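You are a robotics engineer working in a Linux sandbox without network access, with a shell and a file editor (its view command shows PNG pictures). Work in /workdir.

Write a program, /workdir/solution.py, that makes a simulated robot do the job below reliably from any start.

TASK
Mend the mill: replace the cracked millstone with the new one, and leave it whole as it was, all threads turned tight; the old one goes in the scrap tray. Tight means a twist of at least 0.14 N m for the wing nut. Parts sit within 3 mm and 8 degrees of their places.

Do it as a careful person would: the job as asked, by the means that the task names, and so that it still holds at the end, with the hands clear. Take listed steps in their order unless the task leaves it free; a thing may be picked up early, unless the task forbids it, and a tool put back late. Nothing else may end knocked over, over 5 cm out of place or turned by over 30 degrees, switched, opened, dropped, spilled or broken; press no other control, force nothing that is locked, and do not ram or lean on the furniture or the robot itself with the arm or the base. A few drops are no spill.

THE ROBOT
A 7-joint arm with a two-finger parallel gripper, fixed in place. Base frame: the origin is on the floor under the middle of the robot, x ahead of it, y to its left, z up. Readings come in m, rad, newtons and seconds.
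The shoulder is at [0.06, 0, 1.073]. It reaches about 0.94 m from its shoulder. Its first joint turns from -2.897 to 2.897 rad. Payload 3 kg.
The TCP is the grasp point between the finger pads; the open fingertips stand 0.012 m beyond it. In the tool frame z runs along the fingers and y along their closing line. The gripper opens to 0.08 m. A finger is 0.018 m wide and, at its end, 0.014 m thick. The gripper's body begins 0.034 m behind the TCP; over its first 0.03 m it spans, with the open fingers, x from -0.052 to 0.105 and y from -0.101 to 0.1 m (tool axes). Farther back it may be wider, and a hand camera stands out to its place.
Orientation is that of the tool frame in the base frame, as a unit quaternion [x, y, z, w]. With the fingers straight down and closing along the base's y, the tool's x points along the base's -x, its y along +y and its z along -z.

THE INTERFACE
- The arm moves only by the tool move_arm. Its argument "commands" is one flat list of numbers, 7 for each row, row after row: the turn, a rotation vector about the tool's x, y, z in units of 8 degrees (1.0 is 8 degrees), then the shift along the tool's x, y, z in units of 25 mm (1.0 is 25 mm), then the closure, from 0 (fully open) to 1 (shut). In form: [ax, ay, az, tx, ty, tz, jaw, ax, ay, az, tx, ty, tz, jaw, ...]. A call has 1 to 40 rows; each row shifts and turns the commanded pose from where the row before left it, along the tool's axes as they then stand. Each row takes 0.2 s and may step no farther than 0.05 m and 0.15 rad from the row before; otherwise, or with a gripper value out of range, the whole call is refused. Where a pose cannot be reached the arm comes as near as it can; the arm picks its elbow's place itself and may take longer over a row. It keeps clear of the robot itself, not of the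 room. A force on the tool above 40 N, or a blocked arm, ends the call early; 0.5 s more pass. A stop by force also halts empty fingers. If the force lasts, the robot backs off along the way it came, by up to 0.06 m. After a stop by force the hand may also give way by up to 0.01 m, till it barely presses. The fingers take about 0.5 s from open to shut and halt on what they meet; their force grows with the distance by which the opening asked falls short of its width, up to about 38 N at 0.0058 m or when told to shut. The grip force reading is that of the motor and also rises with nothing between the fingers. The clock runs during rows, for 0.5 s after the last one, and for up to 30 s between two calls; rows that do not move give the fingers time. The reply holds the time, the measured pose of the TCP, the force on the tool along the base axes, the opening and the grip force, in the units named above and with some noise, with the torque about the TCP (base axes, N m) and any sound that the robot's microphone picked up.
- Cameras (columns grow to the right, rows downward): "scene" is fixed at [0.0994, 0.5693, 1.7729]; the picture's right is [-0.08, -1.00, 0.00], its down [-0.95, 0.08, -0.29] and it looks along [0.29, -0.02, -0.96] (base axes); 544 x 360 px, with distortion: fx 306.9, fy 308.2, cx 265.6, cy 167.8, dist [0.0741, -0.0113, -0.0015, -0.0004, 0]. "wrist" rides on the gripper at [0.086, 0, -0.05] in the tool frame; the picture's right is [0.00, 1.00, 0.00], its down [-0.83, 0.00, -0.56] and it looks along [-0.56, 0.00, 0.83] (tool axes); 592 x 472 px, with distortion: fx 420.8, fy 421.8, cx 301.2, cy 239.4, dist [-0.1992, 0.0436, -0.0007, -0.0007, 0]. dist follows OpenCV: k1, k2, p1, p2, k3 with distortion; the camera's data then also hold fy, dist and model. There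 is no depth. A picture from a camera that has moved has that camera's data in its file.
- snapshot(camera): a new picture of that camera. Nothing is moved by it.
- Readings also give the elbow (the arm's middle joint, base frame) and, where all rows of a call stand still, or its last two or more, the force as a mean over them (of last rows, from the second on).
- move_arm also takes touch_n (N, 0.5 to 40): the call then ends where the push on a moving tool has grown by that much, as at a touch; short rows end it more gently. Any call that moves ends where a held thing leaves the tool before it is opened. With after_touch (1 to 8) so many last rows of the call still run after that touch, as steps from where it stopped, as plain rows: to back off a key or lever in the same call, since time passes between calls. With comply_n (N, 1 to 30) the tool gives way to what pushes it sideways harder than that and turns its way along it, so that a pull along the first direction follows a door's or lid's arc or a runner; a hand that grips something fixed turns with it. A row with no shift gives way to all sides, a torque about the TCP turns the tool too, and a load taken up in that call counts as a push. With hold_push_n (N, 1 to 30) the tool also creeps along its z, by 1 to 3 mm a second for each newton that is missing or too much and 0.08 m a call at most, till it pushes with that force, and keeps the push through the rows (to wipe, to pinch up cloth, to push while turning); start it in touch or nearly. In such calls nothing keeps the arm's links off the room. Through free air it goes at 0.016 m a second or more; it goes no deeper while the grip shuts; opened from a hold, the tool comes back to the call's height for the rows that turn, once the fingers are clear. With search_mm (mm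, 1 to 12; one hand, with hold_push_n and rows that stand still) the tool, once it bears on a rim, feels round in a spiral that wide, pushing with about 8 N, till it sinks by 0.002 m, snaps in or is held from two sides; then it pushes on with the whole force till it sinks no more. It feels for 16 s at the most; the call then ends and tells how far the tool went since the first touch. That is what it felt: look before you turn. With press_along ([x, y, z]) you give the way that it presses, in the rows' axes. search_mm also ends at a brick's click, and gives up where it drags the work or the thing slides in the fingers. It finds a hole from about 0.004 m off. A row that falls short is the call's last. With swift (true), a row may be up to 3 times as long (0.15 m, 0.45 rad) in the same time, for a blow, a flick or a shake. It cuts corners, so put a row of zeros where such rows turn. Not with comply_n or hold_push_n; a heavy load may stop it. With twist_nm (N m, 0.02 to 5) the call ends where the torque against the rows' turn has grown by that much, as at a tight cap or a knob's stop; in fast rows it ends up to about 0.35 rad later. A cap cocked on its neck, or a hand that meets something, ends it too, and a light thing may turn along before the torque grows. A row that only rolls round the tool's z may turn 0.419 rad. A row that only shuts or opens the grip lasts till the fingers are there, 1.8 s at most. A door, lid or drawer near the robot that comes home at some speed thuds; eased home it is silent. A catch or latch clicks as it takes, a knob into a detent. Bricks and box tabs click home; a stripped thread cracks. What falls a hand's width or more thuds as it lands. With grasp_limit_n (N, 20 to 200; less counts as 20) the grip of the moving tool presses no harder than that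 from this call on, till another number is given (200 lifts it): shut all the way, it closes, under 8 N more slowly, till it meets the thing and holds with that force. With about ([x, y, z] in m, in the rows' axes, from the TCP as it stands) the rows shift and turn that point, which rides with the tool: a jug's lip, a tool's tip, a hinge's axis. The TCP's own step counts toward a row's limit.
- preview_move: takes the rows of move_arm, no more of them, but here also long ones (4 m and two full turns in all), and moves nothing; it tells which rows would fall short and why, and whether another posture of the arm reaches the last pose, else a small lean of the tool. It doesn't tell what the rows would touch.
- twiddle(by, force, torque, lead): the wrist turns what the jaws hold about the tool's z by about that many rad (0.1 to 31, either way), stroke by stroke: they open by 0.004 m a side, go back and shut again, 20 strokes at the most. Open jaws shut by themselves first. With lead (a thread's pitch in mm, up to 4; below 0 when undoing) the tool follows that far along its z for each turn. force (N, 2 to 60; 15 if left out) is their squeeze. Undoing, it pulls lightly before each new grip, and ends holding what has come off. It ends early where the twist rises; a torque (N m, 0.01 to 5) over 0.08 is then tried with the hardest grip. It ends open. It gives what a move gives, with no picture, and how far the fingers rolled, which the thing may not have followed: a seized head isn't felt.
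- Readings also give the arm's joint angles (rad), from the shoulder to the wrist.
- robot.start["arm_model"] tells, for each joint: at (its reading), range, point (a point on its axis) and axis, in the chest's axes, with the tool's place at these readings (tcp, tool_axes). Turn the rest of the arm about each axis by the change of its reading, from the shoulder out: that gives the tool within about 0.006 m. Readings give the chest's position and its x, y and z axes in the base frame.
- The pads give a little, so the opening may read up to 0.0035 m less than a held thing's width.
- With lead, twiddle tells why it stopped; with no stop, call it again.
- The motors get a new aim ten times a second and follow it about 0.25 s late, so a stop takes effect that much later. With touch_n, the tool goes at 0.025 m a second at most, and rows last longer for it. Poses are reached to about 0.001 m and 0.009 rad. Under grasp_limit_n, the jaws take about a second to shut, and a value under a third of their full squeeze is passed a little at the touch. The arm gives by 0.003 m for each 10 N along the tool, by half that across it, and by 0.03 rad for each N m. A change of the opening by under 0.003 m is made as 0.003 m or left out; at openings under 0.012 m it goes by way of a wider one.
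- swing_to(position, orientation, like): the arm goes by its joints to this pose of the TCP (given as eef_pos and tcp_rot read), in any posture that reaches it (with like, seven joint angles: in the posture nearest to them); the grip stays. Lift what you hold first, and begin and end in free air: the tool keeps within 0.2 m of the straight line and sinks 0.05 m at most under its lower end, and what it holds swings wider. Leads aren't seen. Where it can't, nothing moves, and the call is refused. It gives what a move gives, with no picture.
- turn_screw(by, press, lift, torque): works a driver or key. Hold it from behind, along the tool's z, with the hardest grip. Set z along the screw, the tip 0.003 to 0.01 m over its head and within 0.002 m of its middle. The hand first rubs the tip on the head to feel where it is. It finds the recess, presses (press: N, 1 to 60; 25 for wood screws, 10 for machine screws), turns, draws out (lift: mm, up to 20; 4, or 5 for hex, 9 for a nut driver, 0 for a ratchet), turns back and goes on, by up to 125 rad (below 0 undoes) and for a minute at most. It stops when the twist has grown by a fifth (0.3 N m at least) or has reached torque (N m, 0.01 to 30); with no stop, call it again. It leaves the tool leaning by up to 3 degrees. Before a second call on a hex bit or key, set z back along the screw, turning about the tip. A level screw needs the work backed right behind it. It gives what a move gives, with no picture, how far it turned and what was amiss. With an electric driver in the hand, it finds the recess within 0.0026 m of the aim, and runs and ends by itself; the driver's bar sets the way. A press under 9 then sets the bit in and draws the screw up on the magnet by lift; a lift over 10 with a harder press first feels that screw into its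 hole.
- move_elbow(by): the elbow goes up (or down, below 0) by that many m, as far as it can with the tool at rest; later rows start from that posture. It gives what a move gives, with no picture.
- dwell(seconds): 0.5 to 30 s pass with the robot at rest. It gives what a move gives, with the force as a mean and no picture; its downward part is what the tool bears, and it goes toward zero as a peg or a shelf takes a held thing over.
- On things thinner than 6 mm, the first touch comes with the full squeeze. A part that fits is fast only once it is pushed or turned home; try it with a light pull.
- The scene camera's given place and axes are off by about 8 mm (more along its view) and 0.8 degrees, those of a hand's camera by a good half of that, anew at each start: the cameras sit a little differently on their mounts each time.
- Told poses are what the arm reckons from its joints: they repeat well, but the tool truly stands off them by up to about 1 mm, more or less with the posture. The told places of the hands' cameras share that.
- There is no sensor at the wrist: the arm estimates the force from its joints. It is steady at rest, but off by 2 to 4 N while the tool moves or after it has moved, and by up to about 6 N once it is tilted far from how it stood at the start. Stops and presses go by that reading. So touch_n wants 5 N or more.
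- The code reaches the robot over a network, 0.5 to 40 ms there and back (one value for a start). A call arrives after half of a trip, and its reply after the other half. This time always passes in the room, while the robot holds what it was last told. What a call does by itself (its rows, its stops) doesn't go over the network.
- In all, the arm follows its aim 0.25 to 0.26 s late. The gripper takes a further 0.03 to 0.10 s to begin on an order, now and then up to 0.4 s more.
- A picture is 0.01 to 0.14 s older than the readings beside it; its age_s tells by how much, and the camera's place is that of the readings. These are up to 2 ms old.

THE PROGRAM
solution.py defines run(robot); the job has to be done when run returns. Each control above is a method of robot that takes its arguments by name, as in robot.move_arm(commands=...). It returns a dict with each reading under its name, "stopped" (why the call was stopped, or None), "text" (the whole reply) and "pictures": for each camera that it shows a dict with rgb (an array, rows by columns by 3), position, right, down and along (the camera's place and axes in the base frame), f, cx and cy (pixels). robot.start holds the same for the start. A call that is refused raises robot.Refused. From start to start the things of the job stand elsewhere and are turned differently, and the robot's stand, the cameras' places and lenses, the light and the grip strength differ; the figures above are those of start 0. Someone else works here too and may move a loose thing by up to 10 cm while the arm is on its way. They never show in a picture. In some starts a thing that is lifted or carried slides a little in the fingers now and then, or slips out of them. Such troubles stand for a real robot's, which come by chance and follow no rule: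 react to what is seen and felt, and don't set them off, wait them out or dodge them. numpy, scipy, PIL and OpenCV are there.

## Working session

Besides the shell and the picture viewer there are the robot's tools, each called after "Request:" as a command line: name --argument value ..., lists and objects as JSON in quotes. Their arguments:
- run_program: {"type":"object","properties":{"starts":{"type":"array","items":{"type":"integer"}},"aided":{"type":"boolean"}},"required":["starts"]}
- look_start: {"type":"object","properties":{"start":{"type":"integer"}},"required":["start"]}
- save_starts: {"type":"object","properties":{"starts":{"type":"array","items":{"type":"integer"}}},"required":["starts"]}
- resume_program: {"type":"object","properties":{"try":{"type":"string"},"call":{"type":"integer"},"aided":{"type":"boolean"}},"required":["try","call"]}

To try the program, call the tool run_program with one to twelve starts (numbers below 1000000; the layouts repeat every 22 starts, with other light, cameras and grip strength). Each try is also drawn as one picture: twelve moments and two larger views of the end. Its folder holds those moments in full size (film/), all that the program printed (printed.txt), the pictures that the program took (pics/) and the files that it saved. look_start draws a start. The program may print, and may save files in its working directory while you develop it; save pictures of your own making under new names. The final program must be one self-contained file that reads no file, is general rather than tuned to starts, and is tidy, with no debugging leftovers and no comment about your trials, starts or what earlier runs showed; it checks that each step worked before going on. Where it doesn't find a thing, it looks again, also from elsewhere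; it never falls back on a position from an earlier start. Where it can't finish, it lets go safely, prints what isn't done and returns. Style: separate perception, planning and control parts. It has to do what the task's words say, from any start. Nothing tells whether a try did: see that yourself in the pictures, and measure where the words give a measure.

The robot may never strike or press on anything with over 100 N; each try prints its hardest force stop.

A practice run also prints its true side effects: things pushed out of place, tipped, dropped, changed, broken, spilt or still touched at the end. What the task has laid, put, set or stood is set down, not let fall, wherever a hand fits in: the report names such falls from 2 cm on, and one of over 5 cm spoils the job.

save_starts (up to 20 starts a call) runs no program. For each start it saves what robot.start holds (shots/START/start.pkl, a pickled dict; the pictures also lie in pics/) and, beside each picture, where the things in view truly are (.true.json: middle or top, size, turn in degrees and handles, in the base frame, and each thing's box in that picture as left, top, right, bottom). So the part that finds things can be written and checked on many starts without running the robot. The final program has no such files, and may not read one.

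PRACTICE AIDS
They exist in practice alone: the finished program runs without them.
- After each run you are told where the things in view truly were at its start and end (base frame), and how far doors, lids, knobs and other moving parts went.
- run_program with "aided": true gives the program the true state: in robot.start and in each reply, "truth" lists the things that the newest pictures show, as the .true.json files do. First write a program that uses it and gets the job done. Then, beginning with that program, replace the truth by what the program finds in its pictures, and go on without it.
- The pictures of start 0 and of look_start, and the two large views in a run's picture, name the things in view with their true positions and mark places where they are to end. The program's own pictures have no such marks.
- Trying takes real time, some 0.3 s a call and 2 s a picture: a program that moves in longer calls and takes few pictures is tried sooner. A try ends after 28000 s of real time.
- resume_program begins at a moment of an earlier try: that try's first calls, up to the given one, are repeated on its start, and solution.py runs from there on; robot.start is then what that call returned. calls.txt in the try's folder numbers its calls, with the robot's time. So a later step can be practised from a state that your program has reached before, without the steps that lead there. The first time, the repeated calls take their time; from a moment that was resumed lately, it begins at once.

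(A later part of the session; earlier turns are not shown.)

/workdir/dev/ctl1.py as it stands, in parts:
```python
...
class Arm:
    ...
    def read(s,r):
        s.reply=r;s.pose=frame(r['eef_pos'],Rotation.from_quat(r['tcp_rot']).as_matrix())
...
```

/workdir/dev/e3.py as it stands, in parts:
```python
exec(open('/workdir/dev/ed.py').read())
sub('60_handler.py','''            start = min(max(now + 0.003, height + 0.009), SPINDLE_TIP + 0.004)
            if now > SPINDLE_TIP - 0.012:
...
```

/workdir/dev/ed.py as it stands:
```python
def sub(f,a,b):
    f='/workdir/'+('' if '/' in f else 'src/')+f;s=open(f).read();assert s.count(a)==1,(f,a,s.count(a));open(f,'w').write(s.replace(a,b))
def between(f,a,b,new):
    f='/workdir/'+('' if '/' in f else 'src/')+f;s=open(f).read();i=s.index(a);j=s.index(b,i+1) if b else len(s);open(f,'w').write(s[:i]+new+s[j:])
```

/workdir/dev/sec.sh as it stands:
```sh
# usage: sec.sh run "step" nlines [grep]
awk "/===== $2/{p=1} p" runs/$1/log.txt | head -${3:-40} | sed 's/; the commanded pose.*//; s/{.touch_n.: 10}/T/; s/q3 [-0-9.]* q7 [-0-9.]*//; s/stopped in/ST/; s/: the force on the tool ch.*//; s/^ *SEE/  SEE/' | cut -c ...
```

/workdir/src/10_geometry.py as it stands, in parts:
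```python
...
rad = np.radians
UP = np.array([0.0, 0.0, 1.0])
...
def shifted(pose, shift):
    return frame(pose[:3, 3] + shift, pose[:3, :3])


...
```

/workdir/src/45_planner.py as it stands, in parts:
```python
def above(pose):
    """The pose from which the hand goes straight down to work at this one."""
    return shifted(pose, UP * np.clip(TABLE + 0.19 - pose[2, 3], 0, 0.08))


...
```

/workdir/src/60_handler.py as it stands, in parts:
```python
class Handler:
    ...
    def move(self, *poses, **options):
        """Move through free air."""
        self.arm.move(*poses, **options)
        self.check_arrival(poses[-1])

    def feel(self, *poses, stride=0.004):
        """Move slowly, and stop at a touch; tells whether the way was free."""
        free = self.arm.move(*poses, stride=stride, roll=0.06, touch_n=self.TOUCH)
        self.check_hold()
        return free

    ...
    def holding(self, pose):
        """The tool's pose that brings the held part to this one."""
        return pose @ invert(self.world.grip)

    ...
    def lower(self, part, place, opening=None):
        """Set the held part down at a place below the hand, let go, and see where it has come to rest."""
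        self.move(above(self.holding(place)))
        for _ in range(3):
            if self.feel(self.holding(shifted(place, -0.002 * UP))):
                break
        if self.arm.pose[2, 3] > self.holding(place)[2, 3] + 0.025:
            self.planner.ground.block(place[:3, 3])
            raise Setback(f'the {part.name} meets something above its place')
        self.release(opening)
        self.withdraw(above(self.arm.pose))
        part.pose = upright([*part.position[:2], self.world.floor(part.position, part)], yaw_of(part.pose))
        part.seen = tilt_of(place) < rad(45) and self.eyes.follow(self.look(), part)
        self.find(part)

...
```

```bash
cd /workdir; cat src/65_nut.py src/50_arm.py; cat dev/tw.py; python dev/tw.py 053; python dev/th.py 053
```

```text
class Wrench:
    """Turns the wing nut on the spindle by half-turn strokes of the wrist."""

    TIGHT = 0.7     # N m; well over what the task asks and the reading's noise
    STUCK = 1.3     # N m; more would drag the mill round

    def __init__(self, handler):
        self.handler, self.arm, self.world = handler, handler.arm, handler.world
        self.nut = handler.world.nut
        self.height, self.twists = None, []

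    def angle(self, yaw):
        """A yaw of the hand, counted from the middle of the wrist's range."""
        return wrap(yaw - bearing(self.world.mill.position) - rad(228))

    def tool(self, height, angle):
        return self.world.on_spindle(height, angle - self.angle(0)) @ self.nut.grasps[0].tool

    def reach(self):
        nut = self.nut
        self.handler.reach(nut, min(nut.grasps, key=lambda grasp: abs(self.angle(yaw_of(nut.pose @ grasp.tool)))))
        self.height = self.world.height(nut)

    def stroke(self, end, step, limit):
        """Grip the nut and turn it along its thread, step by step, till the hand is at the angle end.

        The steps get small as the nut begins to resist; it stops short, and tells so, at over limit (N m).
        """
        angle = self.angle(yaw_of(self.arm.aim))
        self.handler.move(self.tool(self.height, angle))
        self.twists.append(self.arm.twist)
        self.arm.grip(0)
        if abs(self.arm.gap - self.handler.grasp.width) > 0.005:
            self.give_up('the fingers missed the wing nut')
        resistance = 0
        while abs(end - angle) > rad(1):
            most = step if resistance < limit / 5 else step / 3
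            change = np.clip(end - angle, -most, most)
            angle, self.height = angle + change, max(self.height + change * PITCH / (2 * np.pi), self.nut.seat)
            if not self.arm.move(self.tool(self.height, angle), roll=0.25) or self.arm.gap < 0.002:
                self.give_up('the fingers lost the wing nut')
            self.nut.pose = self.arm.pose @ invert(self.handler.grasp.tool)
            resistance = -np.sign(change) * (self.arm.twist - np.median(self.twists))
            if resistance > limit:
                self.arm.grip(self.handler.grasp.opening)
                return False
            self.twists.append(self.arm.twist)
        return True

    def give_up(self, reason):
        self.arm.grip(self.handler.grasp.opening)
        self.nut.seen = False
        raise Setback(reason)

    def wind_back(self, end):
        """Open the fingers and turn the empty hand back to the angle end."""
        self.arm.grip(self.handler.grasp.opening)
        angles = np.linspace(self.angle(yaw_of(self.arm.aim)), end, 3)
        self.handler.move(*[self.tool(self.height, angle) for angle in angles], roll=0.3)

    def is_loose(self):
        """Whether the gripped nut follows a light pull."""
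        aim, start = self.arm.aim, self.arm.pose
        self.arm.move(shifted(aim, 0.004 * UP), stride=0.002)
        rise = self.arm.pose[2, 3] - start[2, 3]
        self.arm.move(aim, stride=0.002)
        return rise > 0.0025

    def undo(self):
        """Unscrew the nut; it ends in the hand."""
        self.reach()
        for _ in range(24):
            if not self.stroke(np.pi / 2, rad(45), self.STUCK):
                raise Setback('the wing nut does not turn')
            if self.height > THREAD_TOP - 0.002 and self.is_loose():
                self.handler.close(self.nut)
                self.world.crank.pose = drooping(self.world.crank.pose, CRANK_DROOP - tilt_of(self.world.crank.pose))
                return
            self.wind_back(-np.pi / 2)
        raise Setback('the wing nut does not come off')

    def start(self):
        """Set the held nut on the thread and let go of it."""
        yaw = yaw_of(self.tool(0, np.pi / 2) @ self.world.grip)
        self.handler.thread(self.nut, THREAD_TOP - 0.0005, [yaw], self.world.mill)
        self.handler.release()
        self.height = THREAD_TOP

    def run_down(self):
        """Screw the nut down till it is within a turn of its seat; the fingers are around it and end open."""
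        while self.height > self.nut.seat + PITCH and self.stroke(-np.pi / 2, rad(12), self.TIGHT):
            self.wind_back(np.pi / 2)

    def tighten(self):
        """Screw the nut on till it resists; the fingers end open."""
        self.reach()
        for _ in range(8):
            if not self.stroke(-np.pi / 2, rad(6), self.TIGHT):
                return
            self.wind_back(np.pi / 2)
        raise Setback('the wing nut turns on without getting tight')


# ---------------------------------------------------------------- control

class Arm:
    """Moves the tool through poses given in the base frame, and holds the latest readings.

    aim is the pose that the robot was last told to hold; its rows count from there.
    """

    def __init__(self, robot):
        self.robot = robot
        self.opening = OPEN
        self._read(robot.start, tool_pose(robot.start))

    def _read(self, reply, aim):
        self.pose, self.joints = tool_pose(reply), np.array(reply['joint angles'])
        self.gap, self.twist = reply['finger_gap'], reply['moment'][2]
        self.stopped = reply.get('stopped')
        self.aim = self.pose if self.stopped else aim

    def reckon(self, slack):
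        """With nothing pushing on the hand, count the next rows from its pose if that is over slack off the aim."""
        error = pose_error(self.pose, self.aim)
        if length(error[:3]) > slack or length(error[3:]) > 0.012:
            self.aim = self.pose

    def _rows(self, start, goal, stride, roll):
        """Even steps from one pose to another; roll limits a step that only turns about the tool's z."""
        vector, shift = turn_vector(start[:3, :3].T @ goal[:3, :3]), goal[:3, 3] - start[:3, 3]
        limit = roll if length(vector[:2]) < 1e-6 and length(shift) < 0.001 else min(roll, 0.12)
        count = int(max(length(shift) / stride, length(vector) / limit)) + 1
        return [[*vector / count / rad(8), *shift @ start[:3, :3] @ turn(vector * row / count) / count / 0.025,
                 1 - self.opening / OPEN] for row in range(count)]

    def move(self, *poses, stride=0.025, roll=0.12, **options):
        """Go through the poses; tells whether nothing stopped the tool."""
        rows = [row for leg in zip([self.aim, *poses], poses) for row in self._rows(*leg, stride, roll)]
        for first in range(0, len(rows), 40):
            self._read(self.robot.move_arm(commands=np.ravel(rows[first:first + 40]).tolist(), **options), poses[-1])
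            if self.stopped:
                break
        return not self.stopped

    def grip(self, opening):
        self.opening = opening
        self._read(self.robot.move_arm(commands=[0.0] * 6 + [1 - opening / OPEN]), self.aim)

    def seek_hole(self):
        """Bear down lightly and feel round in a spiral till the held part sinks, as far as it will."""
        reply = self.robot.move_arm(commands=([0.0] * 6 + [1.0]) * 10, hold_push_n=6, search_mm=2.5,
                                    press_along=(-UP @ self.pose[:3, :3]).tolist())
        self._read(reply, tool_pose(reply))

    def swing(self, pose, posture):
        """Go to a pose by the joints; tells whether the robot found a way."""
        orientation = Rotation.from_matrix(pose[:3, :3]).as_quat().tolist()
        try:
            reply = self.robot.swing_to(position=pose[:3, 3].tolist(), orientation=orientation, like=posture.tolist())
        except self.robot.Refused:
            return False
        self._read(reply, pose)
        return True


import re,sys,glob,numpy as np
for f in sorted(sum([glob.glob('/workdir/runs/%s*/log.txt'%a) for a in sys.argv[1:]],[])):
    t=open(f).read()
    if '===== screw' not in t: continue
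    t=t.split('===== screw')[1].split('===== draw')[0]
    R=[(float(a),float(b),float(z)) for z,a,b in re.findall(r'move_1 p\[\S+ \S+ (\S+)\] g(1\d\.\d) F.*? Mz(\S+)',t)]
    if len(R)<30: continue
    R=np.array(R);m=np.median(R[:,1]);d=R[:,1]-m
    print(f[14:-8],len(R),'med %.2f'%m,'free max %.2f min %.2f'%(d[:-8].max(),d[:-8].min()),'last',np.round(d[-7:],2),'gaps',R[-7:,0])
053_start73 227 med 0.15 free max 0.25 min -0.19 last [0.25 0.16 0.21 0.34 0.34 0.58 0.83] gaps [16.1 16.3 16.3 16.6 16.8 16.9 17.3]
053_start76 229 med 0.01 free max 0.23 min -0.16 last [0.2  0.27 0.2  0.28 0.43 0.69 1.2 ] gaps [16.4 16.7 16.8 16.9 17.1 17.4 17.6]
053_start77 242 med -0.01 free max 0.26 min -0.22 last [0.38 0.23 0.19 0.26 0.32 0.6  0.89] gaps [16.3 16.3 16.6 16.6 16.6 17.  17. ]
053_start78 230 med -0.03 free max 0.24 min -0.15 last [0.32 0.2  0.28 0.32 0.41 0.63 1.01] gaps [16.4 16.4 16.6 16.8 17.  17.2 17.4]
053_start73 | new st: / 141 82 | runner: / 102 | crank: / 124 | w on w: / 143
053_start76 | new st: / 82 | runner: / 102 | crank: / 130 126 | w on w: / 143
053_start77 | new st: / 82 | runner: / 102 | crank: / 124 | w on w: / 143
053_start78 | new st: / 82 | runner: / 102 | crank: / 124 | w on w: / 144
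```

```bash
cd /workdir; grep -H "passed its limit" runs/04[89]*/log.txt runs/05*/log.txt | cut -c1-130; for r in runs/05[123]*; do echo -n "$r "; bash dev/sec.sh ${r#runs/} "take off the wing nut" 400 "g59|g6|g53" 2>/dev/null | grep -E "p\[\S+ \S+ 75[0-9]" | head -1 | cut -c1-70; echo; done | grep -v '^$'; sed -n 140,160p runs/053_start77/log.txt | cut -c1-400
```

```text
runs/053_start77/log.txt:c148 t218.8 move_1 p[497.2 -293.6 752.8] g53.6 F[-1, 2, 0] Mz0.01 q3 -0.06 q7 -2.49 stopped in row 1: the
runs/051_start66 c150 t215.6 move_1 p[318.2 426.8 754.3] g59.5 F[0, -1, -1] Mz0.15   
runs/051_start67 c147 t211.5 move_1 p[570.0 318.4 754.8] g60.2 F[0, 0, 1] Mz0.04   
runs/051_start68 c151 t228.9 move_1 p[642.1 -185.9 754.8] g59.6 F[-1, -1, 1] Mz0.23   
runs/051_start69 c151 t219.1 move_1 p[497.9 318.5 754.0] g60.0 F[-1, 0, 0] Mz0.29   
runs/051_start70 c158 t244.2 move_1 p[353.7 534.0 753.1] g60.5 F[0, 0, 2] Mz0.06   
runs/051_start71 c165 t239.5 move_1 p[533.9 426.2 754.1] g59.9 F[-1, -1, 2] Mz0.07   
runs/052_start72 c149 t244.1 move_1 p[677.1 282.3 753.1] g59.7 F[0, 0, 1] Mz0.01   
runs/052_start73 c150 t226.7 move_1 p[569.7 173.8 754.2] g60.1 F[0, 0, 0] Mz0.31   
runs/052_start74 c149 t225.6 move_1 p[642.2 -293.7 753.2] g60.0 F[-1, 0, -1] Mz-0.04   
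runs/052_start75 c168 t253.1 move_1 p[570.3 -257.6 755.0] g60.2 F[-1, 0, -1] Mz-0.06   
runs/052_start76 c157 t226.5 move_1 p[354.6 606.6 754.0] g59.5 F[0, 0, 1] Mz0.13   
runs/052_start77 c240 t445.7 move_1 p[497.9 -293.8 755.6] g59.6 F[-2, 2, -2] Mz-0.01   
runs/053_start73 c148 t220.8 move_1 p[570.6 172.9 754.0] g60.1 F[1, 0, 0] Mz0.19   
runs/053_start76 c157 t225.6 move_1 p[354.4 605.9 754.3] g60.5 F[0, 0, 1] Mz0.16   
runs/053_start77 c148 t218.8 move_1 p[497.2 -293.6 752.8] g53.6 F[-1, 2, 0] Mz0.01  ST 
runs/053_start78 c148 t219.2 move_1 p[497.9 -186.0 754.9] g60.2 F[-2, -1, 1] Mz0.02   
c133 t197.2 move_4 p[547.2 -55.2 898.6] g16.3 F[-5, -3, -2] Mz-0.08 q3 -0.06 q7 -0.07  
c134 t198.6 move_4 p[547.4 -55.8 898.8] g16.3 F[-4, -3, -1] Mz0.00 q3 -0.00 q7 -0.83  
c135 t199.9 move_4 p[547.9 -56.0 899.1] g15.9 F[-4, -4, 2] Mz-0.07 q3 0.05 q7 -1.61  
c136 t201.2 move_4 p[548.9 -55.5 899.2] g15.9 F[-3, -2, 1] Mz-0.19 q3 0.12 q7 -2.40  
c137 t202.4 move_3 p[548.6 -55.3 902.2] g15.9 F[-1, -2, -2] Mz-0.22 q3 0.12 q7 -2.40  
c138 t203.5 move_3 p[548.5 -55.4 899.0] g16.3 F[-1, -3, 1] Mz-0.15 q3 0.12 q7 -2.40  
c139 t204.2 move_1 p[548.5 -55.4 899.0] g15.9 F[-1, -2, 1] Mz-0.15 q3 0.12 q7 -2.40  
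c140 t205.8 move_5{'touch_n': 10} p[547.4 -53.7 913.6] g15.9 F[-1, 2, -1] Mz-0.10 q3 0.12 q7 -2.40  
c141 t207.4 move_4 p[546.9 -53.9 989.7] g15.9 F[-1, 2, 0] Mz-0.17 q3 0.12 q7 -2.42  
c142 t208.9 swing p[497.7 -293.9 989.6] g15.9 F[-1, 1, -2] Mz-0.08 [-0.45, 0.04, -0.14, 2.24, 0.0, 0.86, -2.41]  
c143 t210.9 move_7 p[497.9 -293.9 836.4] g15.9 F[0, 2, -1] Mz-0.05 q3 -0.11 q7 -2.47  
c144 pic 010
      SEE wing nut q0.85 [497.3 -293.2 820.9] yaw[-97.7] tilt[2.1] ERR [-0.7 -0.6 0.1] yaw [1.3] truetilt 0 slip [-0.8 0.4 -0.5] [0.3 -2.0 21.8] 
c145 t212.2 move_1 p[497.9 -293.6 836.0] g15.9 F[0, 2, -2] Mz-0.02 q3 -0.11 q7 -2.47  
c146 t217.2 move_21{'touch_n': 10} p[498.2 -293.3 755.0] g15.9 F[-2, 2, -2] Mz0.09 q3 -0.07 q7 -2.49 stopped in row 21: the force on the tool changed by as much as was asked; the commanded pose now lies on the row's line, as far along as the tool got 
c147 t217.9 move_1{'touch_n': 10} p[497.6 -293.9 754.9] g15.9 F[-1, 2, 0] Mz0.09 q3 -0.07 q7 -2.49  
c148 t218.8 move_1 p[497.2 -293.6 752.8] g53.6 F[-1, 2, 0] Mz0.01 q3 -0.06 q7 -2.49 stopped in row 1: the force on the tool passed its limit at 40 N (the readings are from after the stop); the commanded pose is now the measured one 
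c149 t220.1 move_4 p[497.1 -293.8 833.3] g59.6 F[-2, 2, -1] Mz-0.14 q3 -0.09 q7 -2.46  
c150 pic 011
      SEE wing nut q0.85 [497.5 -292.7 739.8] yaw[-98.6] tilt[0.1] ERR [-0.5 0.3 -0.0] yaw [0.4] truetilt 0  
===== clear the mill
```

```bash
cd /workdir; python - <<'E'
exec(open('dev/ed.py').read())
sub('60_handler.py',"""        self.move(above(self.holding(place)))
        for _ in range(3):
            if self.feel(self.holding(shifted(place, -0.002 * UP))):
                break
        if self.arm.pose[2, 3] > self.holding(place)[2, 3] + 0.025:
""","""        goal = self.holding(place)
        self.move(above(goal))
        for _ in range(3):
            if self.feel(shifted(goal, -0.001 * UP)) or self.arm.pose[2, 3] < goal[2, 3] + 0.001:
                break
        if self.arm.pose[2, 3] > goal[2, 3] + 0.025:
""")
E
cat src/10_geometry.py src/35_find.py src/40_kinematics.py src/45_planner.py; cat dev/build.sh
```

```text
"""Mend the seed mill: take it apart, scrap the cracked stone and rebuild it with the new one."""
import collections
import functools
import itertools

import cv2
import numpy as np
from scipy.spatial import ConvexHull
from scipy.spatial.transform import Rotation

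rad = np.radians
UP = np.array([0.0, 0.0, 1.0])

TABLE = 0.74            # height of the table top; heights on the mill count from it
SPINDLE_TIP = 0.150
THREAD_TOP = 0.144      # the nut's underside stands this high where its thread takes
SEATED = 0.002          # a part counts as seated within this height of its seat
KEY = 0.008             # one that misses its key rides less than this over its seat
PITCH = 0.00125
CRANK_LEAD = rad(7)     # the crank is set ahead by this much, as the nut drags it back on its way down
CRANK_DROOP = rad(12)   # the crank tips by this much while no nut holds it down
STANDING = rad(7)       # a thing that is tilted less than this stands on its underside
OPEN = 0.08             # the gripper's widest opening
LEANS = rad([-33, 52])   # between these the hand's body stays clear of the table
SHOULDER = np.array([0.06, 0.0, 0.0])


class Setback(Exception):
    """Something did not go as planned; the step looks again and starts over."""


# ---------------------------------------------------------------- geometry

def turn(vector):
    return Rotation.from_rotvec(vector).as_matrix()


def turn_vector(matrix):
    return Rotation.from_matrix(matrix).as_rotvec()


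def frame(position=(0, 0, 0), axes=np.eye(3)):
    pose = np.eye(4)
    pose[:3, :3], pose[:3, 3] = axes, position
    return pose


def tool_pose(reading):
    return frame(reading['eef_pos'], Rotation.from_quat(reading['tcp_rot']).as_matrix())


def upright(position, yaw):
    return frame(position, turn(UP * yaw))


def invert(pose):
    return frame(-pose[:3, :3].T @ pose[:3, 3], pose[:3, :3].T)


def carry(pose, points):
    return np.asarray(points) @ pose[:3, :3].T + pose[:3, 3]


def shifted(pose, shift):
    return frame(pose[:3, 3] + shift, pose[:3, :3])


def turned(pose, vector, centre):
    """The pose after a turn about a point, both given in the base frame."""
    return frame(centre, turn(vector)) @ frame(-np.asarray(centre)) @ pose


def yaw_of(pose):
    return np.arctan2(pose[1, 0], pose[0, 0])


def tilt_of(pose):
    return np.arccos(np.clip(pose[2, 2], -1, 1))


def wrap(angle, period=2 * np.pi):
    return (angle + period / 2) % period - period / 2


def bearing(point):
    return np.arctan2(point[..., 1] - SHOULDER[1], point[..., 0] - SHOULDER[0])


def heading(angle):
    return np.stack([np.cos(angle), np.sin(angle), np.zeros_like(angle, dtype=float)], -1)


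def length(vector):
    return np.linalg.norm(vector, axis=-1)


def apart(first, second):
    """The level distance between points."""
    return length((first - second)[..., :2])


def pose_error(pose, guess):
    return np.r_[pose[:3, 3] - guess[:3, 3], turn_vector(pose[:3, :3] @ guess[:3, :3].T)]


def hand(yaw, lean=0.0):
    """Tool axes with x toward yaw and the fingers down; a lean tips them toward yaw."""
    return turn(UP * yaw) @ np.diag([1.0, -1.0, -1.0]) @ turn([0, lean, 0])


def nudged(pose, change):
    return frame(pose[:3, 3] + change[:3], turn(change[3:]) @ pose[:3, :3])


def spot(view, thing, world, bodies):
    """Pixels amid patches that have the thing's colour and about its size, the likeliest first."""
    ground = view.mask('table') | view.mask('tan') | view.mask('yellow')
    regions = [~view.covered(bodies), ~view.covered(bodies, 0)]     # it may touch a flat body of its own colour
    if thing in world.parts:
        bowl = view.silhouette([world.bowl()]) > 0
        regions.append(bowl & ~view.covered(world.bodies(thing, world.mill)))
        ground |= bowl
    height, found = TABLE + thing.spot[2], []
    for region in regions:
        mask = cv2.morphologyEx((view.mask(thing.colour) & region).astype(np.uint8), cv2.MORPH_OPEN, np.ones((3, 3)))
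        mask = cv2.morphologyEx(mask, cv2.MORPH_CLOSE, np.ones((5, 5)))
        for outline in cv2.findContours(mask, cv2.RETR_EXTERNAL, cv2.CHAIN_APPROX_NONE)[0]:
            moments = cv2.moments(cv2.convexHull(view.on_level(outline[:, 0], height)[:, :2].astype(np.float32)))
            if len(outline) < 12 or not thing.area / 5 < moments['m00'] < thing.area * 5:
                continue
            place = np.array([moments['m10'] / moments['m00'], moments['m01'] / moments['m00'], height])
            patch = cv2.fillConvexPoly(np.zeros_like(mask), cv2.convexHull(outline), 1)
            around = cv2.dilate(patch, np.ones((19, 19))) > cv2.dilate(patch, np.ones((11, 11)))
            if (around.any() and ground[around].mean() > 0.35 and apart(place, SHOULDER) < 1.0
                    and all(apart(place, other) > 0.01 for _, other in found)):
                found.append((abs(np.log(moments['m00'] / thing.area)) - ground[around].mean(), place))
    return [view.project(place) for _, place in sorted(found, key=lambda entry: entry[0])]


def recognise(view, thing, pixel, world, bodies):
    """The best sighting of a thing at a pixel from spot: at rest on one of the level floors, or else tumbled."""
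    off = 0.004 + 0.06 * np.sqrt(thing.area)

    def floors_near(points):
        return {world.floor(point, thing, margin) for point in points for margin in (-0.015, 0.015)}

    def sighting(floor, poses, spread, *more):
        middles = np.array([carry(pose, thing.spot) for pose in poses]) + floor * UP
        shifts = view.on_level(np.tile(pixel, (len(poses), 1)), middles[:, 2]) - middles + floor * UP
        seen = locate(view, thing.shape, [*map(shifted, poses, shifts), *more], [off, off, *spread], bodies, 6)
        if floor not in floors_near([carry(seen.pose, thing.spot)]):
            return Sighting(thing.pose)
        trust = np.clip(view.filled(thing.shape, seen.pose) / 0.6, 0.01, 1)
        return seen._replace(quality=seen.quality * trust, evidence=seen.evidence * trust)

    best = Sighting(thing.pose)
    floors = floors_near(view.on_level([pixel] * 3, TABLE + np.array([0.01, 0.03, 0.09])))
    step = min(rad(10), 9 * length(view.on_level(pixel, TABLE) - view.eye)[0] / view.focal[0] / thing.radius)
    for rest in thing.rests:
        period, tilt = (thing.symmetry, 0.01) if abs(rest[2, 2]) > 0.99 else (2 * np.pi, 0.0006 / thing.radius)
        poses = [upright(0 * UP, yaw) @ rest for yaw in np.arange(0, period - 1e-6, step)]
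        for floor in floors:
            seen = sighting(floor, poses, [view.mount.doubt, tilt, tilt, 0.15])
            best = max(best, seen, key=lambda each: each.evidence)
        if best.quality > PLAIN:
            return best
    for floor in floors if isinstance(thing, Part) else []:
        poses = [thing.resting(frame(axes=axes), 0) for axes in Rotation.random(500, 0).as_matrix()]
        seen = sighting(floor, poses, [0.008, 0.2, 0.2, 0.2], best.pose)
        if seen.quality > max(SURE, best.quality + 0.06) and seen.evidence > best.evidence:
            best = seen
    return best


class Ground:
    """A map of the table top: where the views show it bare, and where they show something else."""

    CELL = 0.006

    def __init__(self, views, bodies):
        self.points = self._grid(1.2) + TABLE * UP
        self.bare, self.taken = np.zeros((2, *self.points.shape[:2]), bool)
        for view in views:
            table = view.mask('table')
            self.bare |= view.shows(table & ~view.covered([]), self.points)
            self.taken |= view.shows(~table & ~view.covered(bodies, 0), self.points)
        self.taken &= ~self.bare
        self.room = self.CELL * cv2.distanceTransform(cv2.medianBlur(self.bare.astype(np.uint8), 3), cv2.DIST_L2, 5)

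    def _grid(self, half_size):
        axis = np.arange(-(half_size // self.CELL), half_size // self.CELL + 1) * self.CELL
        return np.stack([*np.meshgrid(axis, axis), np.zeros((len(axis), len(axis)))], -1)

    def block(self, point):
        """Note that something now lies near this point."""
        self.room = np.minimum(self.room, apart(self.points, point) - 0.06)

    def notch(self, half_width):
        """Where a board of this width stands and faces the robot: (how well it fits, its lower edge's pose)."""
        evidence = self.bare.astype(np.float32) - self.taken
        places = []
        for yaw in rad(np.arange(0, 360, 2)):
            x, y, _ = np.moveaxis(self._grid(half_width + 0.05) @ turn(UP * yaw), -1, 0)
            front, back = (-0.03 < y) & (y < 0), (0 < y) & (y < 0.03)
            within, beside = np.abs(x) < half_width, np.abs(np.abs(x) - half_width - 0.02) < 0.02
            pattern = 1.0 * (within & front) - (within & back) + 4.0 * (beside & back)
            scores = cv2.filter2D(evidence, -1, pattern / np.abs(pattern).sum())
            scores *= np.sin(bearing(self.points) - yaw) > 0.6
            places.append((scores.max(), upright(self.points.reshape(-1, 3)[scores.argmax()], yaw)))
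        return max(places, key=lambda place: place[0])


# ---------------------------------------------------------------- planning

class Kinematics:
    """The arm's model; it works on many postures at once."""

    SWIVELS = np.arange(-1.6, 1.7, 0.4)

    def __init__(self, start):
        model = start['arm_model']
        chest = frame(start['chest position'], np.transpose(start['chest axes']))
        self.zero = np.array(model['at'])
        self.low, self.high = np.transpose(model['range'])
        self.low[3:6], self.high[4] = (0.5, -2.1, 0.1), 2.1     # keeps the elbow up and the wrist from flipping
        self.points = carry(chest, model['point'])
        self.axes = (model['axis'] / length(model['axis'])[:, None]) @ chest[:3, :3].T
        self.tool = chest @ frame(model['tcp'], np.transpose(model['tool_axes']))

    def forward(self, joints):
        """Tool poses, and a point on each joint's axis with its direction."""
        pose, step = np.tile(np.eye(4), (2, len(joints), 1, 1))
        points, axes = [], []
        for point, axis, angles in zip(self.points, self.axes, (joints - self.zero).T):
            points.append(pose[:, :3, :3] @ point + pose[:, :3, 3])
            axes.append(pose[:, :3, :3] @ axis)
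            step[:, :3, :3] = turn(np.outer(angles, axis))
            step[:, :3, 3] = point - step[:, :3, :3] @ point
            pose = pose @ step
        return pose @ self.tool, np.stack(points, 1), np.stack(axes, 1)

    def solve(self, poses, joints, rounds):
        """Postures near joints that reach the poses, the third joint held, and their room to the limits."""
        for _ in range(rounds):
            tools, points, axes = self.forward(joints)
            errors = np.hstack([poses[:, :3, 3] - tools[:, :3, 3],
                                0.3 * turn_vector(poses[:, :3, :3] @ tools[:, :3, :3].swapaxes(1, 2))])
            rates = np.concatenate([np.cross(axes, tools[:, None, :3, 3] - points), 0.3 * axes], 2)
            rates[:, 2] = 0
            steps = np.linalg.solve(rates @ rates.swapaxes(1, 2) + 2e-4 * np.eye(7), rates @ errors[..., None])[..., 0]
            joints = joints + steps * 0.4 / np.abs(steps).max(1, keepdims=True).clip(0.4)
        middle = (self.low + self.high) / 2
        joints = middle + wrap(joints - middle)
        room = np.minimum(joints - self.low, self.high - joints).min(1)
        return joints, np.where(length(errors) < 0.001, room, -1)

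    def postures(self, stages):
        """For each series of nearby poses (stage, series), its easiest postures and the strain in them."""
        stages = np.repeat(stages, len(self.SWIVELS), 1)
        swivels = np.resize(self.SWIVELS, stages.shape[1])
        azimuths, across = bearing(stages[0, :, :3, 3]), stages[0, :, :3, 1]
        rolls = azimuths - np.arctan2(across[:, 1], across[:, 0]) + np.pi / 2
        seeds = np.column_stack(np.broadcast_arrays(azimuths - 0.7 * swivels, 0.3, swivels, 1.9, 0, 1, rolls))
        postures, rooms = [], []
        for stage in stages:
            joints, room = self.solve(stage, postures[-1] if postures else seeds, 8 if postures else 16)
            steady = np.abs(joints - postures[-1]).max(1) < 1.5 if postures else True
            postures.append(joints)
            rooms.append(np.where(steady, room, -1))
        room = np.min(rooms, 0)
        strain = np.where(room > 0.03, 0.05 / room.clip(0.03, 0.5) + 0.3 * swivels ** 2, np.inf)
        best = strain.reshape(-1, len(self.SWIVELS)).argmin(1) + np.arange(0, len(strain), len(self.SWIVELS))
        return np.array(postures)[:, best], strain[best]


def above(pose):
    """The pose from which the hand goes straight down to work at this one."""
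    return shifted(pose, UP * np.clip(TABLE + 0.19 - pose[2, 3], 0, 0.08))


def overhead(pose, height=0.25):
    """The pose raised above the mill's top, and drawn in to where the arm reaches at that height."""
    position = pose[:3, 3]
    inward = -heading(bearing(position)) * max(0, apart(position, SHOULDER) - 0.76)
    return shifted(pose, inward + UP * max(0, TABLE + height - position[2]))


def setting_lean(grip):
    """The hand's lean for setting down a part, as upright as the table lets it be; and the part's tilt then."""
    level = np.arctan2(grip[0, 2], -grip[2, 2]) if abs(grip[1, 2]) < 0.8 else 0
    for wanted in wrap(level + rad([0, 90, -90, 180])):
        lean = np.clip(wanted, *LEANS)
        if abs(lean - wanted) < rad(22):
            return lean, tilt_of(frame(axes=hand(0, lean)) @ grip)


class Planner:
    """Chooses grasps, places and postures that the arm reaches with ease and with room around the hand."""

    AMPLE = 0.04

    def __init__(self, start, world):
        self.world, self.arm = world, Kinematics(start)
        self.palm = palm_shape().skin(0.01)
        self.eye = carry(invert(tool_pose(start)), start['pictures']['wrist']['position'])
        self.ground = None
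        self.chance = np.random.default_rng(0)      # lets a second attempt differ from the first

    def clearance(self, joints, opening, bodies):
        """For each posture, the least distance of the hand and the forearm from the bodies."""
        tools, pivots, _ = self.arm.forward(joints)
        skin = np.vstack([self.palm, finger_shape(opening).skin(0.006)])
        points = skin @ tools[:, :3, :3].swapaxes(1, 2) + tools[:, None, :3, 3]
        forearm = np.stack([pivots[:, 4], 0.7 * pivots[:, 4] + 0.3 * pivots[:, 3]])
        room = np.minimum(self.AMPLE, forearm[..., 2].min(0) - TABLE - 0.075)
        for shape, pose in bodies:
            local, corners = carry(invert(pose), points), shape.corners()
            near = np.all((local > corners.min(0) - self.AMPLE) & (local < corners.max(0) + self.AMPLE), -1)
            np.minimum.at(room, np.nonzero(near)[0], shape.distance(local[near]))
            room = np.minimum(room, shape.distance(carry(invert(pose), forearm)).min(0) - 0.08)
        return room

    def costs(self, works, opening, part=None, on_spindle=False, later=(), margin=0.001):
        """How awkward it is to handle a part at each of these tool poses; endless where it can't be done.

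        later holds further lists of poses, which the arm has to reach from these without a new posture.
        """
        bodies = self.world.bodies(part, *([self.world.mill, *self.world.mounted()] if on_spindle else []))
        postures, costs = self.arm.postures([[*map(overhead, works)], [*map(above, works)], works, *later])
        reached = np.isfinite(costs)
        if reached.any():
            room = np.min([self.clearance(joints[reached], opening, bodies) for joints in postures], 0)
            costs[reached] += np.where(room > margin, 0.003 / room.clip(margin), np.inf)
        return costs

    @staticmethod
    def cheapest(options, costs, what):
        if not np.isfinite(costs).any():
            raise Setback(f'the hand cannot get at {what}')
        return options[int(np.argmin(costs))]

    def grasp(self, part, seat_yaw=None):
        """The best grasp of a standing part, or None; with seat_yaw it also has to serve for seating it at that yaw."""
        opening, mounted = part.grasps[0].opening, part in self.world.mounted()
        costs = self.costs([part.pose @ grasp.tool for grasp in part.grasps], opening, part, mounted)
        if seat_yaw is not None:
            seat = self.world.on_spindle(part.seat, seat_yaw)
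            costs += self.costs([seat @ grasp.tool for grasp in part.grasps], opening, part, True).clip(None, 3)
        if np.isfinite(costs).any() and (mounted or tilt_of(part.pose) < STANDING):
            return part.grasps[np.argmin(costs + [grasp.cost for grasp in part.grasps])]

    def rescue(self, part):
        """A grasp by which a part that has fallen or is hard to get at can be set down most upright, or None.

        Where the hand has no room to close squarely on it, the fingers take it aside, or askew so that it turns.
        """
        grasps, costs = [], []
        for pinch, skew, aside in itertools.product(part.pinches, rad([0, -18, 18, -36, 36]), (0, -0.005, 0.005)):
            closing, point = (part.pose @ pinch.tool)[:3, [1, 3]].T
            awkward = 2 * abs(closing[2]) + 12 * abs(skew) + 300 * abs(aside)
            if abs(closing[2]) > 0.5 or awkward > min(costs, default=np.inf):
                continue
            works, lowest = [], self.world.floor(point, part, 0.01) + 0.015
            for side, lean in itertools.product((0, np.pi), np.linspace(*LEANS, 12)):
                axes = hand(np.arctan2(-closing[0], closing[1]) + side + skew, lean)
                work = frame(point + axes @ [aside, 0, -0.004], axes)
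                works.append(shifted(work, max(0, lowest - work[2, 3]) * UP))
            tilts = np.array([setting_lean(invert(work) @ part.pose)[1] for work in works])
            grasps += [pinch._replace(tool=invert(part.pose) @ work, skew=skew) for work in works]
            costs += list(self.costs(works, pinch.opening) + 2 * tilts + awkward)
        if np.isfinite(costs).any():
            return grasps[np.argmin(costs + self.chance.uniform(0, 0.3, len(costs)))]

    def cranking(self, angle):
        """A grasp of the mounted crank's knob that serves for turning it by this angle."""
        crank = self.world.crank
        pinch = crank.pinches[1]
        knob = carry(crank.pose, pinch.tool[:3, 3] + 0.006 * UP)
        works = [frame(knob, hand(yaw, lean)) for yaw in rad(np.arange(0, 360, 20)) for lean in rad([-25, 0, 25, 40])]
        later = [turned(work, angle * UP, self.world.mill.position) for work in works]
        work = self.cheapest(works, self.costs(works, pinch.opening, crank, later=[later]), 'the crank')
        return pinch._replace(tool=invert(crank.pose) @ work)

    def viewpoint(self, part):
        """A pose from which the camera has a close and free view of a part, with room around the open hand."""
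        choices = list(itertools.product((0.11, 0.16, 0.21), rad([25, 45, 5]), rad(np.arange(0, 360, 30))))
        poses = [overhead(frame(part.middle + height * UP, hand(yaw, lean)), 0) for height, lean, yaw in choices]
        costs = self.costs(poses, OPEN, margin=0.015)
        costs += [20 * height + abs(lean - rad(25)) for height, lean, _ in choices]
        points = carry(part.pose, part.shape.corners())
        for shape, pose in self.world.bodies(part):
            back = invert(pose)
            local = carry(back, points)
            costs += [5 * shape.hides(local, carry(back @ tool, self.eye), 0.001).mean() for tool in poses]
        return self.cheapest(poses, costs + self.chance.uniform(0, 0.3, len(costs)), f'the {part.name}')

    def seating(self, part, yaw, offsets):
        """The yaws at which to try the held part on its seat: these offsets from yaw, or from one like it."""
        yaws = yaw + np.arange(0, 2 * np.pi - 1e-6, part.symmetry)
        first, *later = [[self.world.on_spindle(part.seat, each + offset) @ invert(self.world.grip) for each in yaws]
                         for offset in offsets]
        costs = self.costs(first, part.grasps[0].opening, part, True, later)
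        return self.cheapest(yaws, costs + (part is not self.world.new) * (yaws != yaw), 'the spindle') + offsets

    def parking(self, part, tool, opening):
        """A pose for the held part on bare table, near the mill and well away from all other things."""
        world = self.world
        points, room = self.ground.points[::6, ::6].reshape(-1, 3), self.ground.room[::6, ::6].ravel()
        for thing in world.standing():
            if thing in world.parts and thing not in world.mounted():
                room = np.minimum(room, apart(points, thing.middle) - 0.05)
        merit = 3 * room.clip(None, 0.11) - apart(points, world.mill.position)
        merit -= 10 * (room < 0.06) + 3 * (np.abs(apart(points, SHOULDER) - 0.56) - 0.12).clip(0)
        places, costs, lean = [], [], setting_lean(world.grip)[0]
        for index in np.argsort(-merit)[:8]:
            for angle in rad(np.arange(-180, 180, 30)):
                yaw = yaw_of(tool) + bearing(points[index]) - bearing(tool[:3, 3]) + angle
                place = frame(axes=hand(yaw, lean)) @ world.grip
                places.append(part.resting(shifted(place, points[index] - carry(place, part.spot)), TABLE))
                costs.append(0.05 * abs(angle) - merit[index])
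        costs += self.costs([place @ invert(world.grip) for place in places], opening, part)
        return self.cheapest(places, costs, 'a free place on the table')

    def in_tray(self, part, opening, yaws=rad(np.arange(0, 360, 10))):
        """A pose for the held part in the middle of the tray, tipped so that the palm clears the rim."""
        places = []
        for yaw in yaws:
            place = upright(self.world.tray.position, yaw)
            across = (place @ invert(self.world.grip))[:3, 1]
            places.append(part.resting(turned(place, -rad(10) * across, place[:3, 3]), TABLE + 0.004))
        costs = self.costs([place @ invert(self.world.grip) for place in places], opening, part)
        return self.cheapest(places, costs, 'the scrap tray')

    def route(self, pose, joints, work, later, stride):
        """The way to work: the pose to which the tool rises, then poses and postures at most stride (rad) apart."""
        routes = []
        for height in (0.25, 0.29, 0.33):
            first, last = overhead(pose, height), overhead(work, height)
            postures, strain = self.arm.postures([[stage] for stage in (last, above(work), work, *later)])
            if not np.isfinite(strain[0]):
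                continue
            start, goal = self.arm.solve(first[None], joints[None], 8)[0][0], postures[0, 0]
            stops = np.linspace(start, goal, int(np.abs(goal - start).max() / stride) + 2)
            high = np.array([overhead(tool, height) for tool in self.arm.forward(stops)[0]])
            lifted, room = self.arm.solve(high, stops, 8)
            stops[1:-1] = np.where(room[:, None] > 0, lifted, stops)[1:-1]
            way = np.vstack([np.linspace(*leg, 6) for leg in zip(stops, stops[1:])])
            poses = [*self.arm.forward(stops)[0][1:-1], last]
            routes.append((self.clearance(way, OPEN, self.world.bodies()).min(), first, list(zip(poses, stops[1:]))))
            if routes[-1][0] > 0.025:
                break
        if not routes:
            raise Setback('the arm does not reach that far')
        return max(routes, key=lambda route: route[0])[1:]

    def sweep(self, centre):
        """Poses from which the hand camera sees the table, outward from the bearing centre."""
        return [frame(SHOULDER + 0.42 * heading(azimuth) + (TABLE + 0.46) * UP, hand(azimuth + np.pi, rad(4)))
                for azimuth in centre + rad([0, -35, 35, -70, 70])]

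    def round_the_mill(self, position):
        """Poses from which views of the mill tell how the camera sits on the hand."""
        return [overhead(frame(position, hand(bearing(position) + rad(yaw), rad(lean))), 0.26)
                for yaw, lean in ((290, 45), (310, 0), (220, 0), (130, 0), (60, 45))]

    def lookouts(self, point):
        """Poses from which to search for something that was last known to be at or over a point."""
        yaws = bearing(point) + rad(self.chance.uniform([250, 75], [330, 150]))
        return [overhead(frame(point, hand(yaw, rad(20))), 0.3) for yaw in yaws] + self.sweep(bearing(point))


cd /workdir; cat src/*.py > solution.py; [ "$1" = final ] || cat dev/shim.py >> solution.py; python -m pyflakes solution.py 2>/dev/null; python -c "import ast;ast.parse(open('solution.py').read())"; wc -l solution.py
```

```bash
cd /workdir; python - <<'E'
exec(open('dev/ed.py').read())
sub('10_geometry.py',"LEANS = rad([-33, 52])   # between","LEANS = rad([-33, 52])  # between")
E
bash dev/build.sh final; awk 'length>120' solution.py; grep -n "#" solution.py | cut -c1-150; grep -n "open(\|pickle\|truth" solution.py; cp solution.py dev/final_b.py
```

```text
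1789 solution.py
14:TABLE = 0.74            # height of the table top; heights on the mill count from it
16:THREAD_TOP = 0.144      # the nut's underside stands this high where its thread takes
17:SEATED = 0.002          # a part counts as seated within this height of its seat
18:KEY = 0.008             # one that misses its key rides less than this over its seat
20:CRANK_LEAD = rad(7)     # the crank is set ahead by this much, as the nut drags it back on its way down
21:CRANK_DROOP = rad(12)   # the crank tips by this much while no nut holds it down
22:STANDING = rad(7)       # a thing that is tilted less than this stands on its underside
23:OPEN = 0.08             # the gripper's widest opening
24:LEANS = rad([-33, 52])  # between these the hand's body stays clear of the table
32:# ---------------------------------------------------------------- geometry
115:# ---------------------------------------------------------------- shapes of the things
468:# ---------------------------------------------------------------- perception
654:LIKELY, SURE, PLAIN = 0.52, 0.72, 0.8     # qualities of a sighting
736:    regions = [~view.covered(bodies), ~view.covered(bodies, 0)]     # it may touch a flat body of its own colour
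899:        if thing is self.world.old and tilt_of(best.pose) > np.pi / 2:      # it may go either way up
956:# ---------------------------------------------------------------- planning
968:        self.low[3:6], self.high[4] = (0.5, -2.1, 0.1), 2.1     # keeps the elbow up and the wrist from flipping
1050:        self.chance = np.random.default_rng(0)      # lets a second attempt differ from the first
1215:# ---------------------------------------------------------------- control
1281:    TOUCH = 10      # N
1427:        part.pose = turned(part.pose, grasp.skew * UP, self.arm.pose[:3, 3])    # the closing fingers square it up
1520:    TIGHT = 0.7     # N m; well over what the task asks and the reading's noise
1521:    STUCK = 1.3     # N m; more would drag the mill round
1620:# ---------------------------------------------------------------- the job
1667:            thing.seen &= tilt_of(thing.pose) < STANDING      # how else it lies takes a closer look
```

Request:
run_program --starts '[106,107,110,111,112,113]'

```text
start 106: the program ran to its end; ended at 772 s after 631 calls; force stops 0; side effects: none; picture: runs/054_start106/film.png
truly, at the start (base frame, m): seed mill foot middle [0.758, 0.057, 0.815], turned -93.0 degrees; new millstone middle [0.576, 0.209, 0.75], turned 128.0 degrees; runner stone middle [0.758, 0.057, 0.856], turned -93.0 degrees; mill crank middle [0.756, 0.015, 0.887], turned -93.0 degrees; wing nut middle [0.758, 0.057, 0.888], turned -93.0 degrees; cracked millstone middle [0.758, 0.057, 0.832], turned -93.0 degrees; scrap tray top [0.67, -0.19, 0.744], turned -90.0 degrees
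truly, at the end (base frame, m): seed mill foot middle [0.758, 0.057, 0.815], turned -93.0 degrees; new millstone middle [0.759, 0.056, 0.832], turned 86.0 degrees; runner stone middle [0.758, 0.058, 0.856], turned -92.0 degrees; mill crank middle [0.755, 0.016, 0.887], turned -95.0 degrees; wing nut middle [0.758, 0.057, 0.888], turned -37.0 degrees; cracked millstone middle [0.667, -0.187, 0.754], turned 144.0 degrees; scrap tray top [0.67, -0.19, 0.744], turned -90.0 degrees
The mill is mended.

start 107: the program ran to its end; ended at 755 s after 635 calls; force stops 0; side effects: none; picture: runs/054_start107/film.png
truly, at the start (base frame, m): seed mill foot middle [0.589, 0.002, 0.815], turned -21.0 degrees; new millstone middle [0.539, 0.226, 0.75], turned 97.0 degrees; runner stone middle [0.589, 0.002, 0.856], turned -21.0 degrees; mill crank middle [0.628, -0.013, 0.887], turned -21.0 degrees; wing nut middle [0.589, 0.002, 0.888], turned -21.0 degrees; cracked millstone middle [0.589, 0.002, 0.832], turned -21.0 degrees; scrap tray top [0.67, -0.24, 0.744], turned -90.0 degrees
truly, at the end (base frame, m): seed mill foot middle [0.589, 0.002, 0.815], turned -21.0 degrees; new millstone middle [0.59, 0.001, 0.832], turned 98.0 degrees; runner stone middle [0.588, 0.002, 0.856], turned -20.0 degrees; mill crank middle [0.627, -0.014, 0.887], turned -23.0 degrees; wing nut middle [0.589, 0.002, 0.888], turned 138.0 degrees; cracked millstone middle [0.67, -0.241, 0.754], turned 122.0 degrees; scrap tray top [0.67, -0.24, 0.744], turned -90.0 degrees
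take off the crank: the crank slipped out of the fingers
The mill is mended.

start 110: the program ran to its end; ended at 811 s after 663 calls; force stops 0; side effects: none; picture: runs/054_start110/film.png
truly, at the start (base frame, m): seed mill foot middle [0.405, 0.573, 0.815], turned -33.0 degrees; new millstone middle [0.168, 0.645, 0.75], turned 131.0 degrees; runner stone middle [0.405, 0.573, 0.856], turned -33.0 degrees; mill crank middle [0.44, 0.55, 0.887], turned -33.0 degrees; wing nut middle [0.405, 0.573, 0.888], turned -33.0 degrees; cracked millstone middle [0.405, 0.573, 0.832], turned -33.0 degrees; scrap tray top [0.679, 0.41, 0.744], turned -45.0 degrees
truly, at the end (base frame, m): seed mill foot middle [0.405, 0.573, 0.815], turned -33.0 degrees; new millstone middle [0.406, 0.574, 0.832], turned 88.0 degrees; runner stone middle [0.405, 0.574, 0.856], turned -32.0 degrees; mill crank middle [0.44, 0.551, 0.887], turned -34.0 degrees; wing nut middle [0.405, 0.573, 0.888], turned 18.0 degrees; cracked millstone middle [0.679, 0.411, 0.754], turned 83.0 degrees; scrap tray top [0.679, 0.41, 0.744], turned -45.0 degrees
The mill is mended.

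start 111: the program ran to its end; ended at 777 s after 635 calls; force stops 0; side effects: none; picture: runs/054_start111/film.png
truly, at the start (base frame, m): seed mill foot middle [0.588, 0.545, 0.815], turned -70.0 degrees; new millstone middle [0.417, 0.471, 0.75], turned 19.0 degrees; runner stone middle [0.588, 0.545, 0.856], turned -70.0 degrees; mill crank middle [0.603, 0.506, 0.887], turned -70.0 degrees; wing nut middle [0.588, 0.545, 0.888], turned -70.0 degrees; cracked millstone middle [0.588, 0.545, 0.832], turned -70.0 degrees; scrap tray top [0.785, 0.375, 0.744], turned -45.0 degrees
truly, at the end (base frame, m): seed mill foot middle [0.588, 0.545, 0.815], turned -70.0 degrees; new millstone middle [0.588, 0.545, 0.832], turned 50.0 degrees; runner stone middle [0.588, 0.545, 0.856], turned -69.0 degrees; mill crank middle [0.601, 0.505, 0.887], turned -72.0 degrees; wing nut middle [0.588, 0.545, 0.888], turned 1.0 degrees; cracked millstone middle [0.785, 0.378, 0.754], turned 46.0 degrees; scrap tray top [0.785, 0.375, 0.744], turned -45.0 degrees
The mill is mended.

start 112: the program ran to its end; ended at 791 s after 652 calls; force stops 0; side effects: none; picture: runs/054_start112/film.png
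truly, at the start (base frame, m): seed mill foot middle [0.691, -0.045, 0.815], turned -23.0 degrees; new millstone middle [0.6, 0.109, 0.75], turned 90.0 degrees; runner stone middle [0.691, -0.045, 0.856], turned -23.0 degrees; mill crank middle [0.73, -0.061, 0.887], turned -23.0 degrees; wing nut middle [0.691, -0.045, 0.888], turned -23.0 degrees; cracked millstone middle [0.691, -0.045, 0.832], turned -23.0 degrees; scrap tray top [0.67, -0.34, 0.744], turned -90.0 degrees
truly, at the end (base frame, m): seed mill foot middle [0.691, -0.045, 0.815], turned -23.0 degrees; new millstone middle [0.692, -0.045, 0.832], turned -143.0 degrees; runner stone middle [0.691, -0.045, 0.856], turned -23.0 degrees; mill crank middle [0.73, -0.061, 0.887], turned -24.0 degrees; wing nut middle [0.691, -0.045, 0.888], turned 133.0 degrees; cracked millstone middle [0.671, -0.339, 0.754], turned -37.0 degrees; scrap tray top [0.67, -0.34, 0.744], turned -90.0 degrees
The mill is mended.

start 113: the program ran to its end; ended at 786 s after 646 calls; force stops 0; side effects: none; picture: runs/054_start113/film.png
truly, at the start (base frame, m): seed mill foot middle [0.5, 0.505, 0.815], turned 19.0 degrees; new millstone middle [0.226, 0.505, 0.75], turned -65.0 degrees; runner stone middle [0.5, 0.505, 0.856], turned 19.0 degrees; mill crank middle [0.54, 0.518, 0.887], turned 19.0 degrees; wing nut middle [0.5, 0.505, 0.888], turned 19.0 degrees; cracked millstone middle [0.5, 0.505, 0.832], turned 19.0 degrees; scrap tray top [0.679, 0.34, 0.744], turned -45.0 degrees
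truly, at the end (base frame, m): seed mill foot middle [0.5, 0.505, 0.815], turned 19.0 degrees; new millstone middle [0.5, 0.505, 0.832], turned 79.0 degrees; runner stone middle [0.499, 0.504, 0.856], turned 19.0 degrees; mill crank middle [0.539, 0.517, 0.887], turned 17.0 degrees; wing nut middle [0.5, 0.505, 0.888], turned -174.0 degrees; cracked millstone middle [0.678, 0.342, 0.754], turned -170.0 degrees; scrap tray top [0.679, 0.34, 0.744], turned -45.0 degrees
The mill is mended.
```

View /workdir/runs/054_start107/film.png

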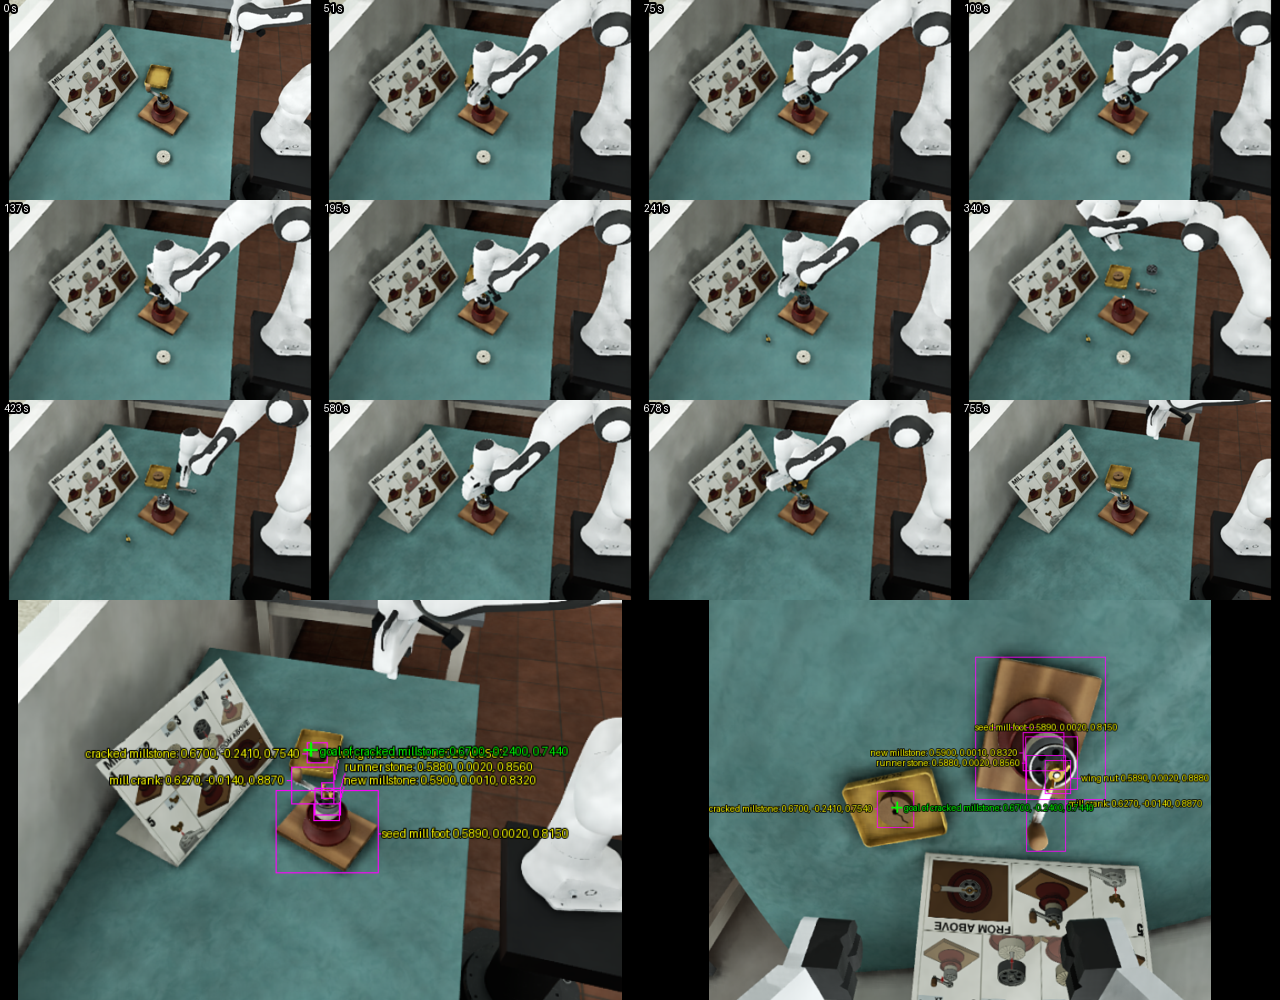

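```bash
cd /workdir; ls runs/054_start107; cat runs/054_start107/printed.txt; tail -5 runs/054_start107/calls.txt | cut -c1-300
```

```text
calls.txt
film
film.png
pics
printed.txt
solution.py
take off the crank: the crank slipped out of the fingers
The mill is mended.
631 748.3 s move_arm
632 750.4 s swing_to
633 750.4 s snapshot
634 753.4 s swing_to
635 755.3 s swing_to
```

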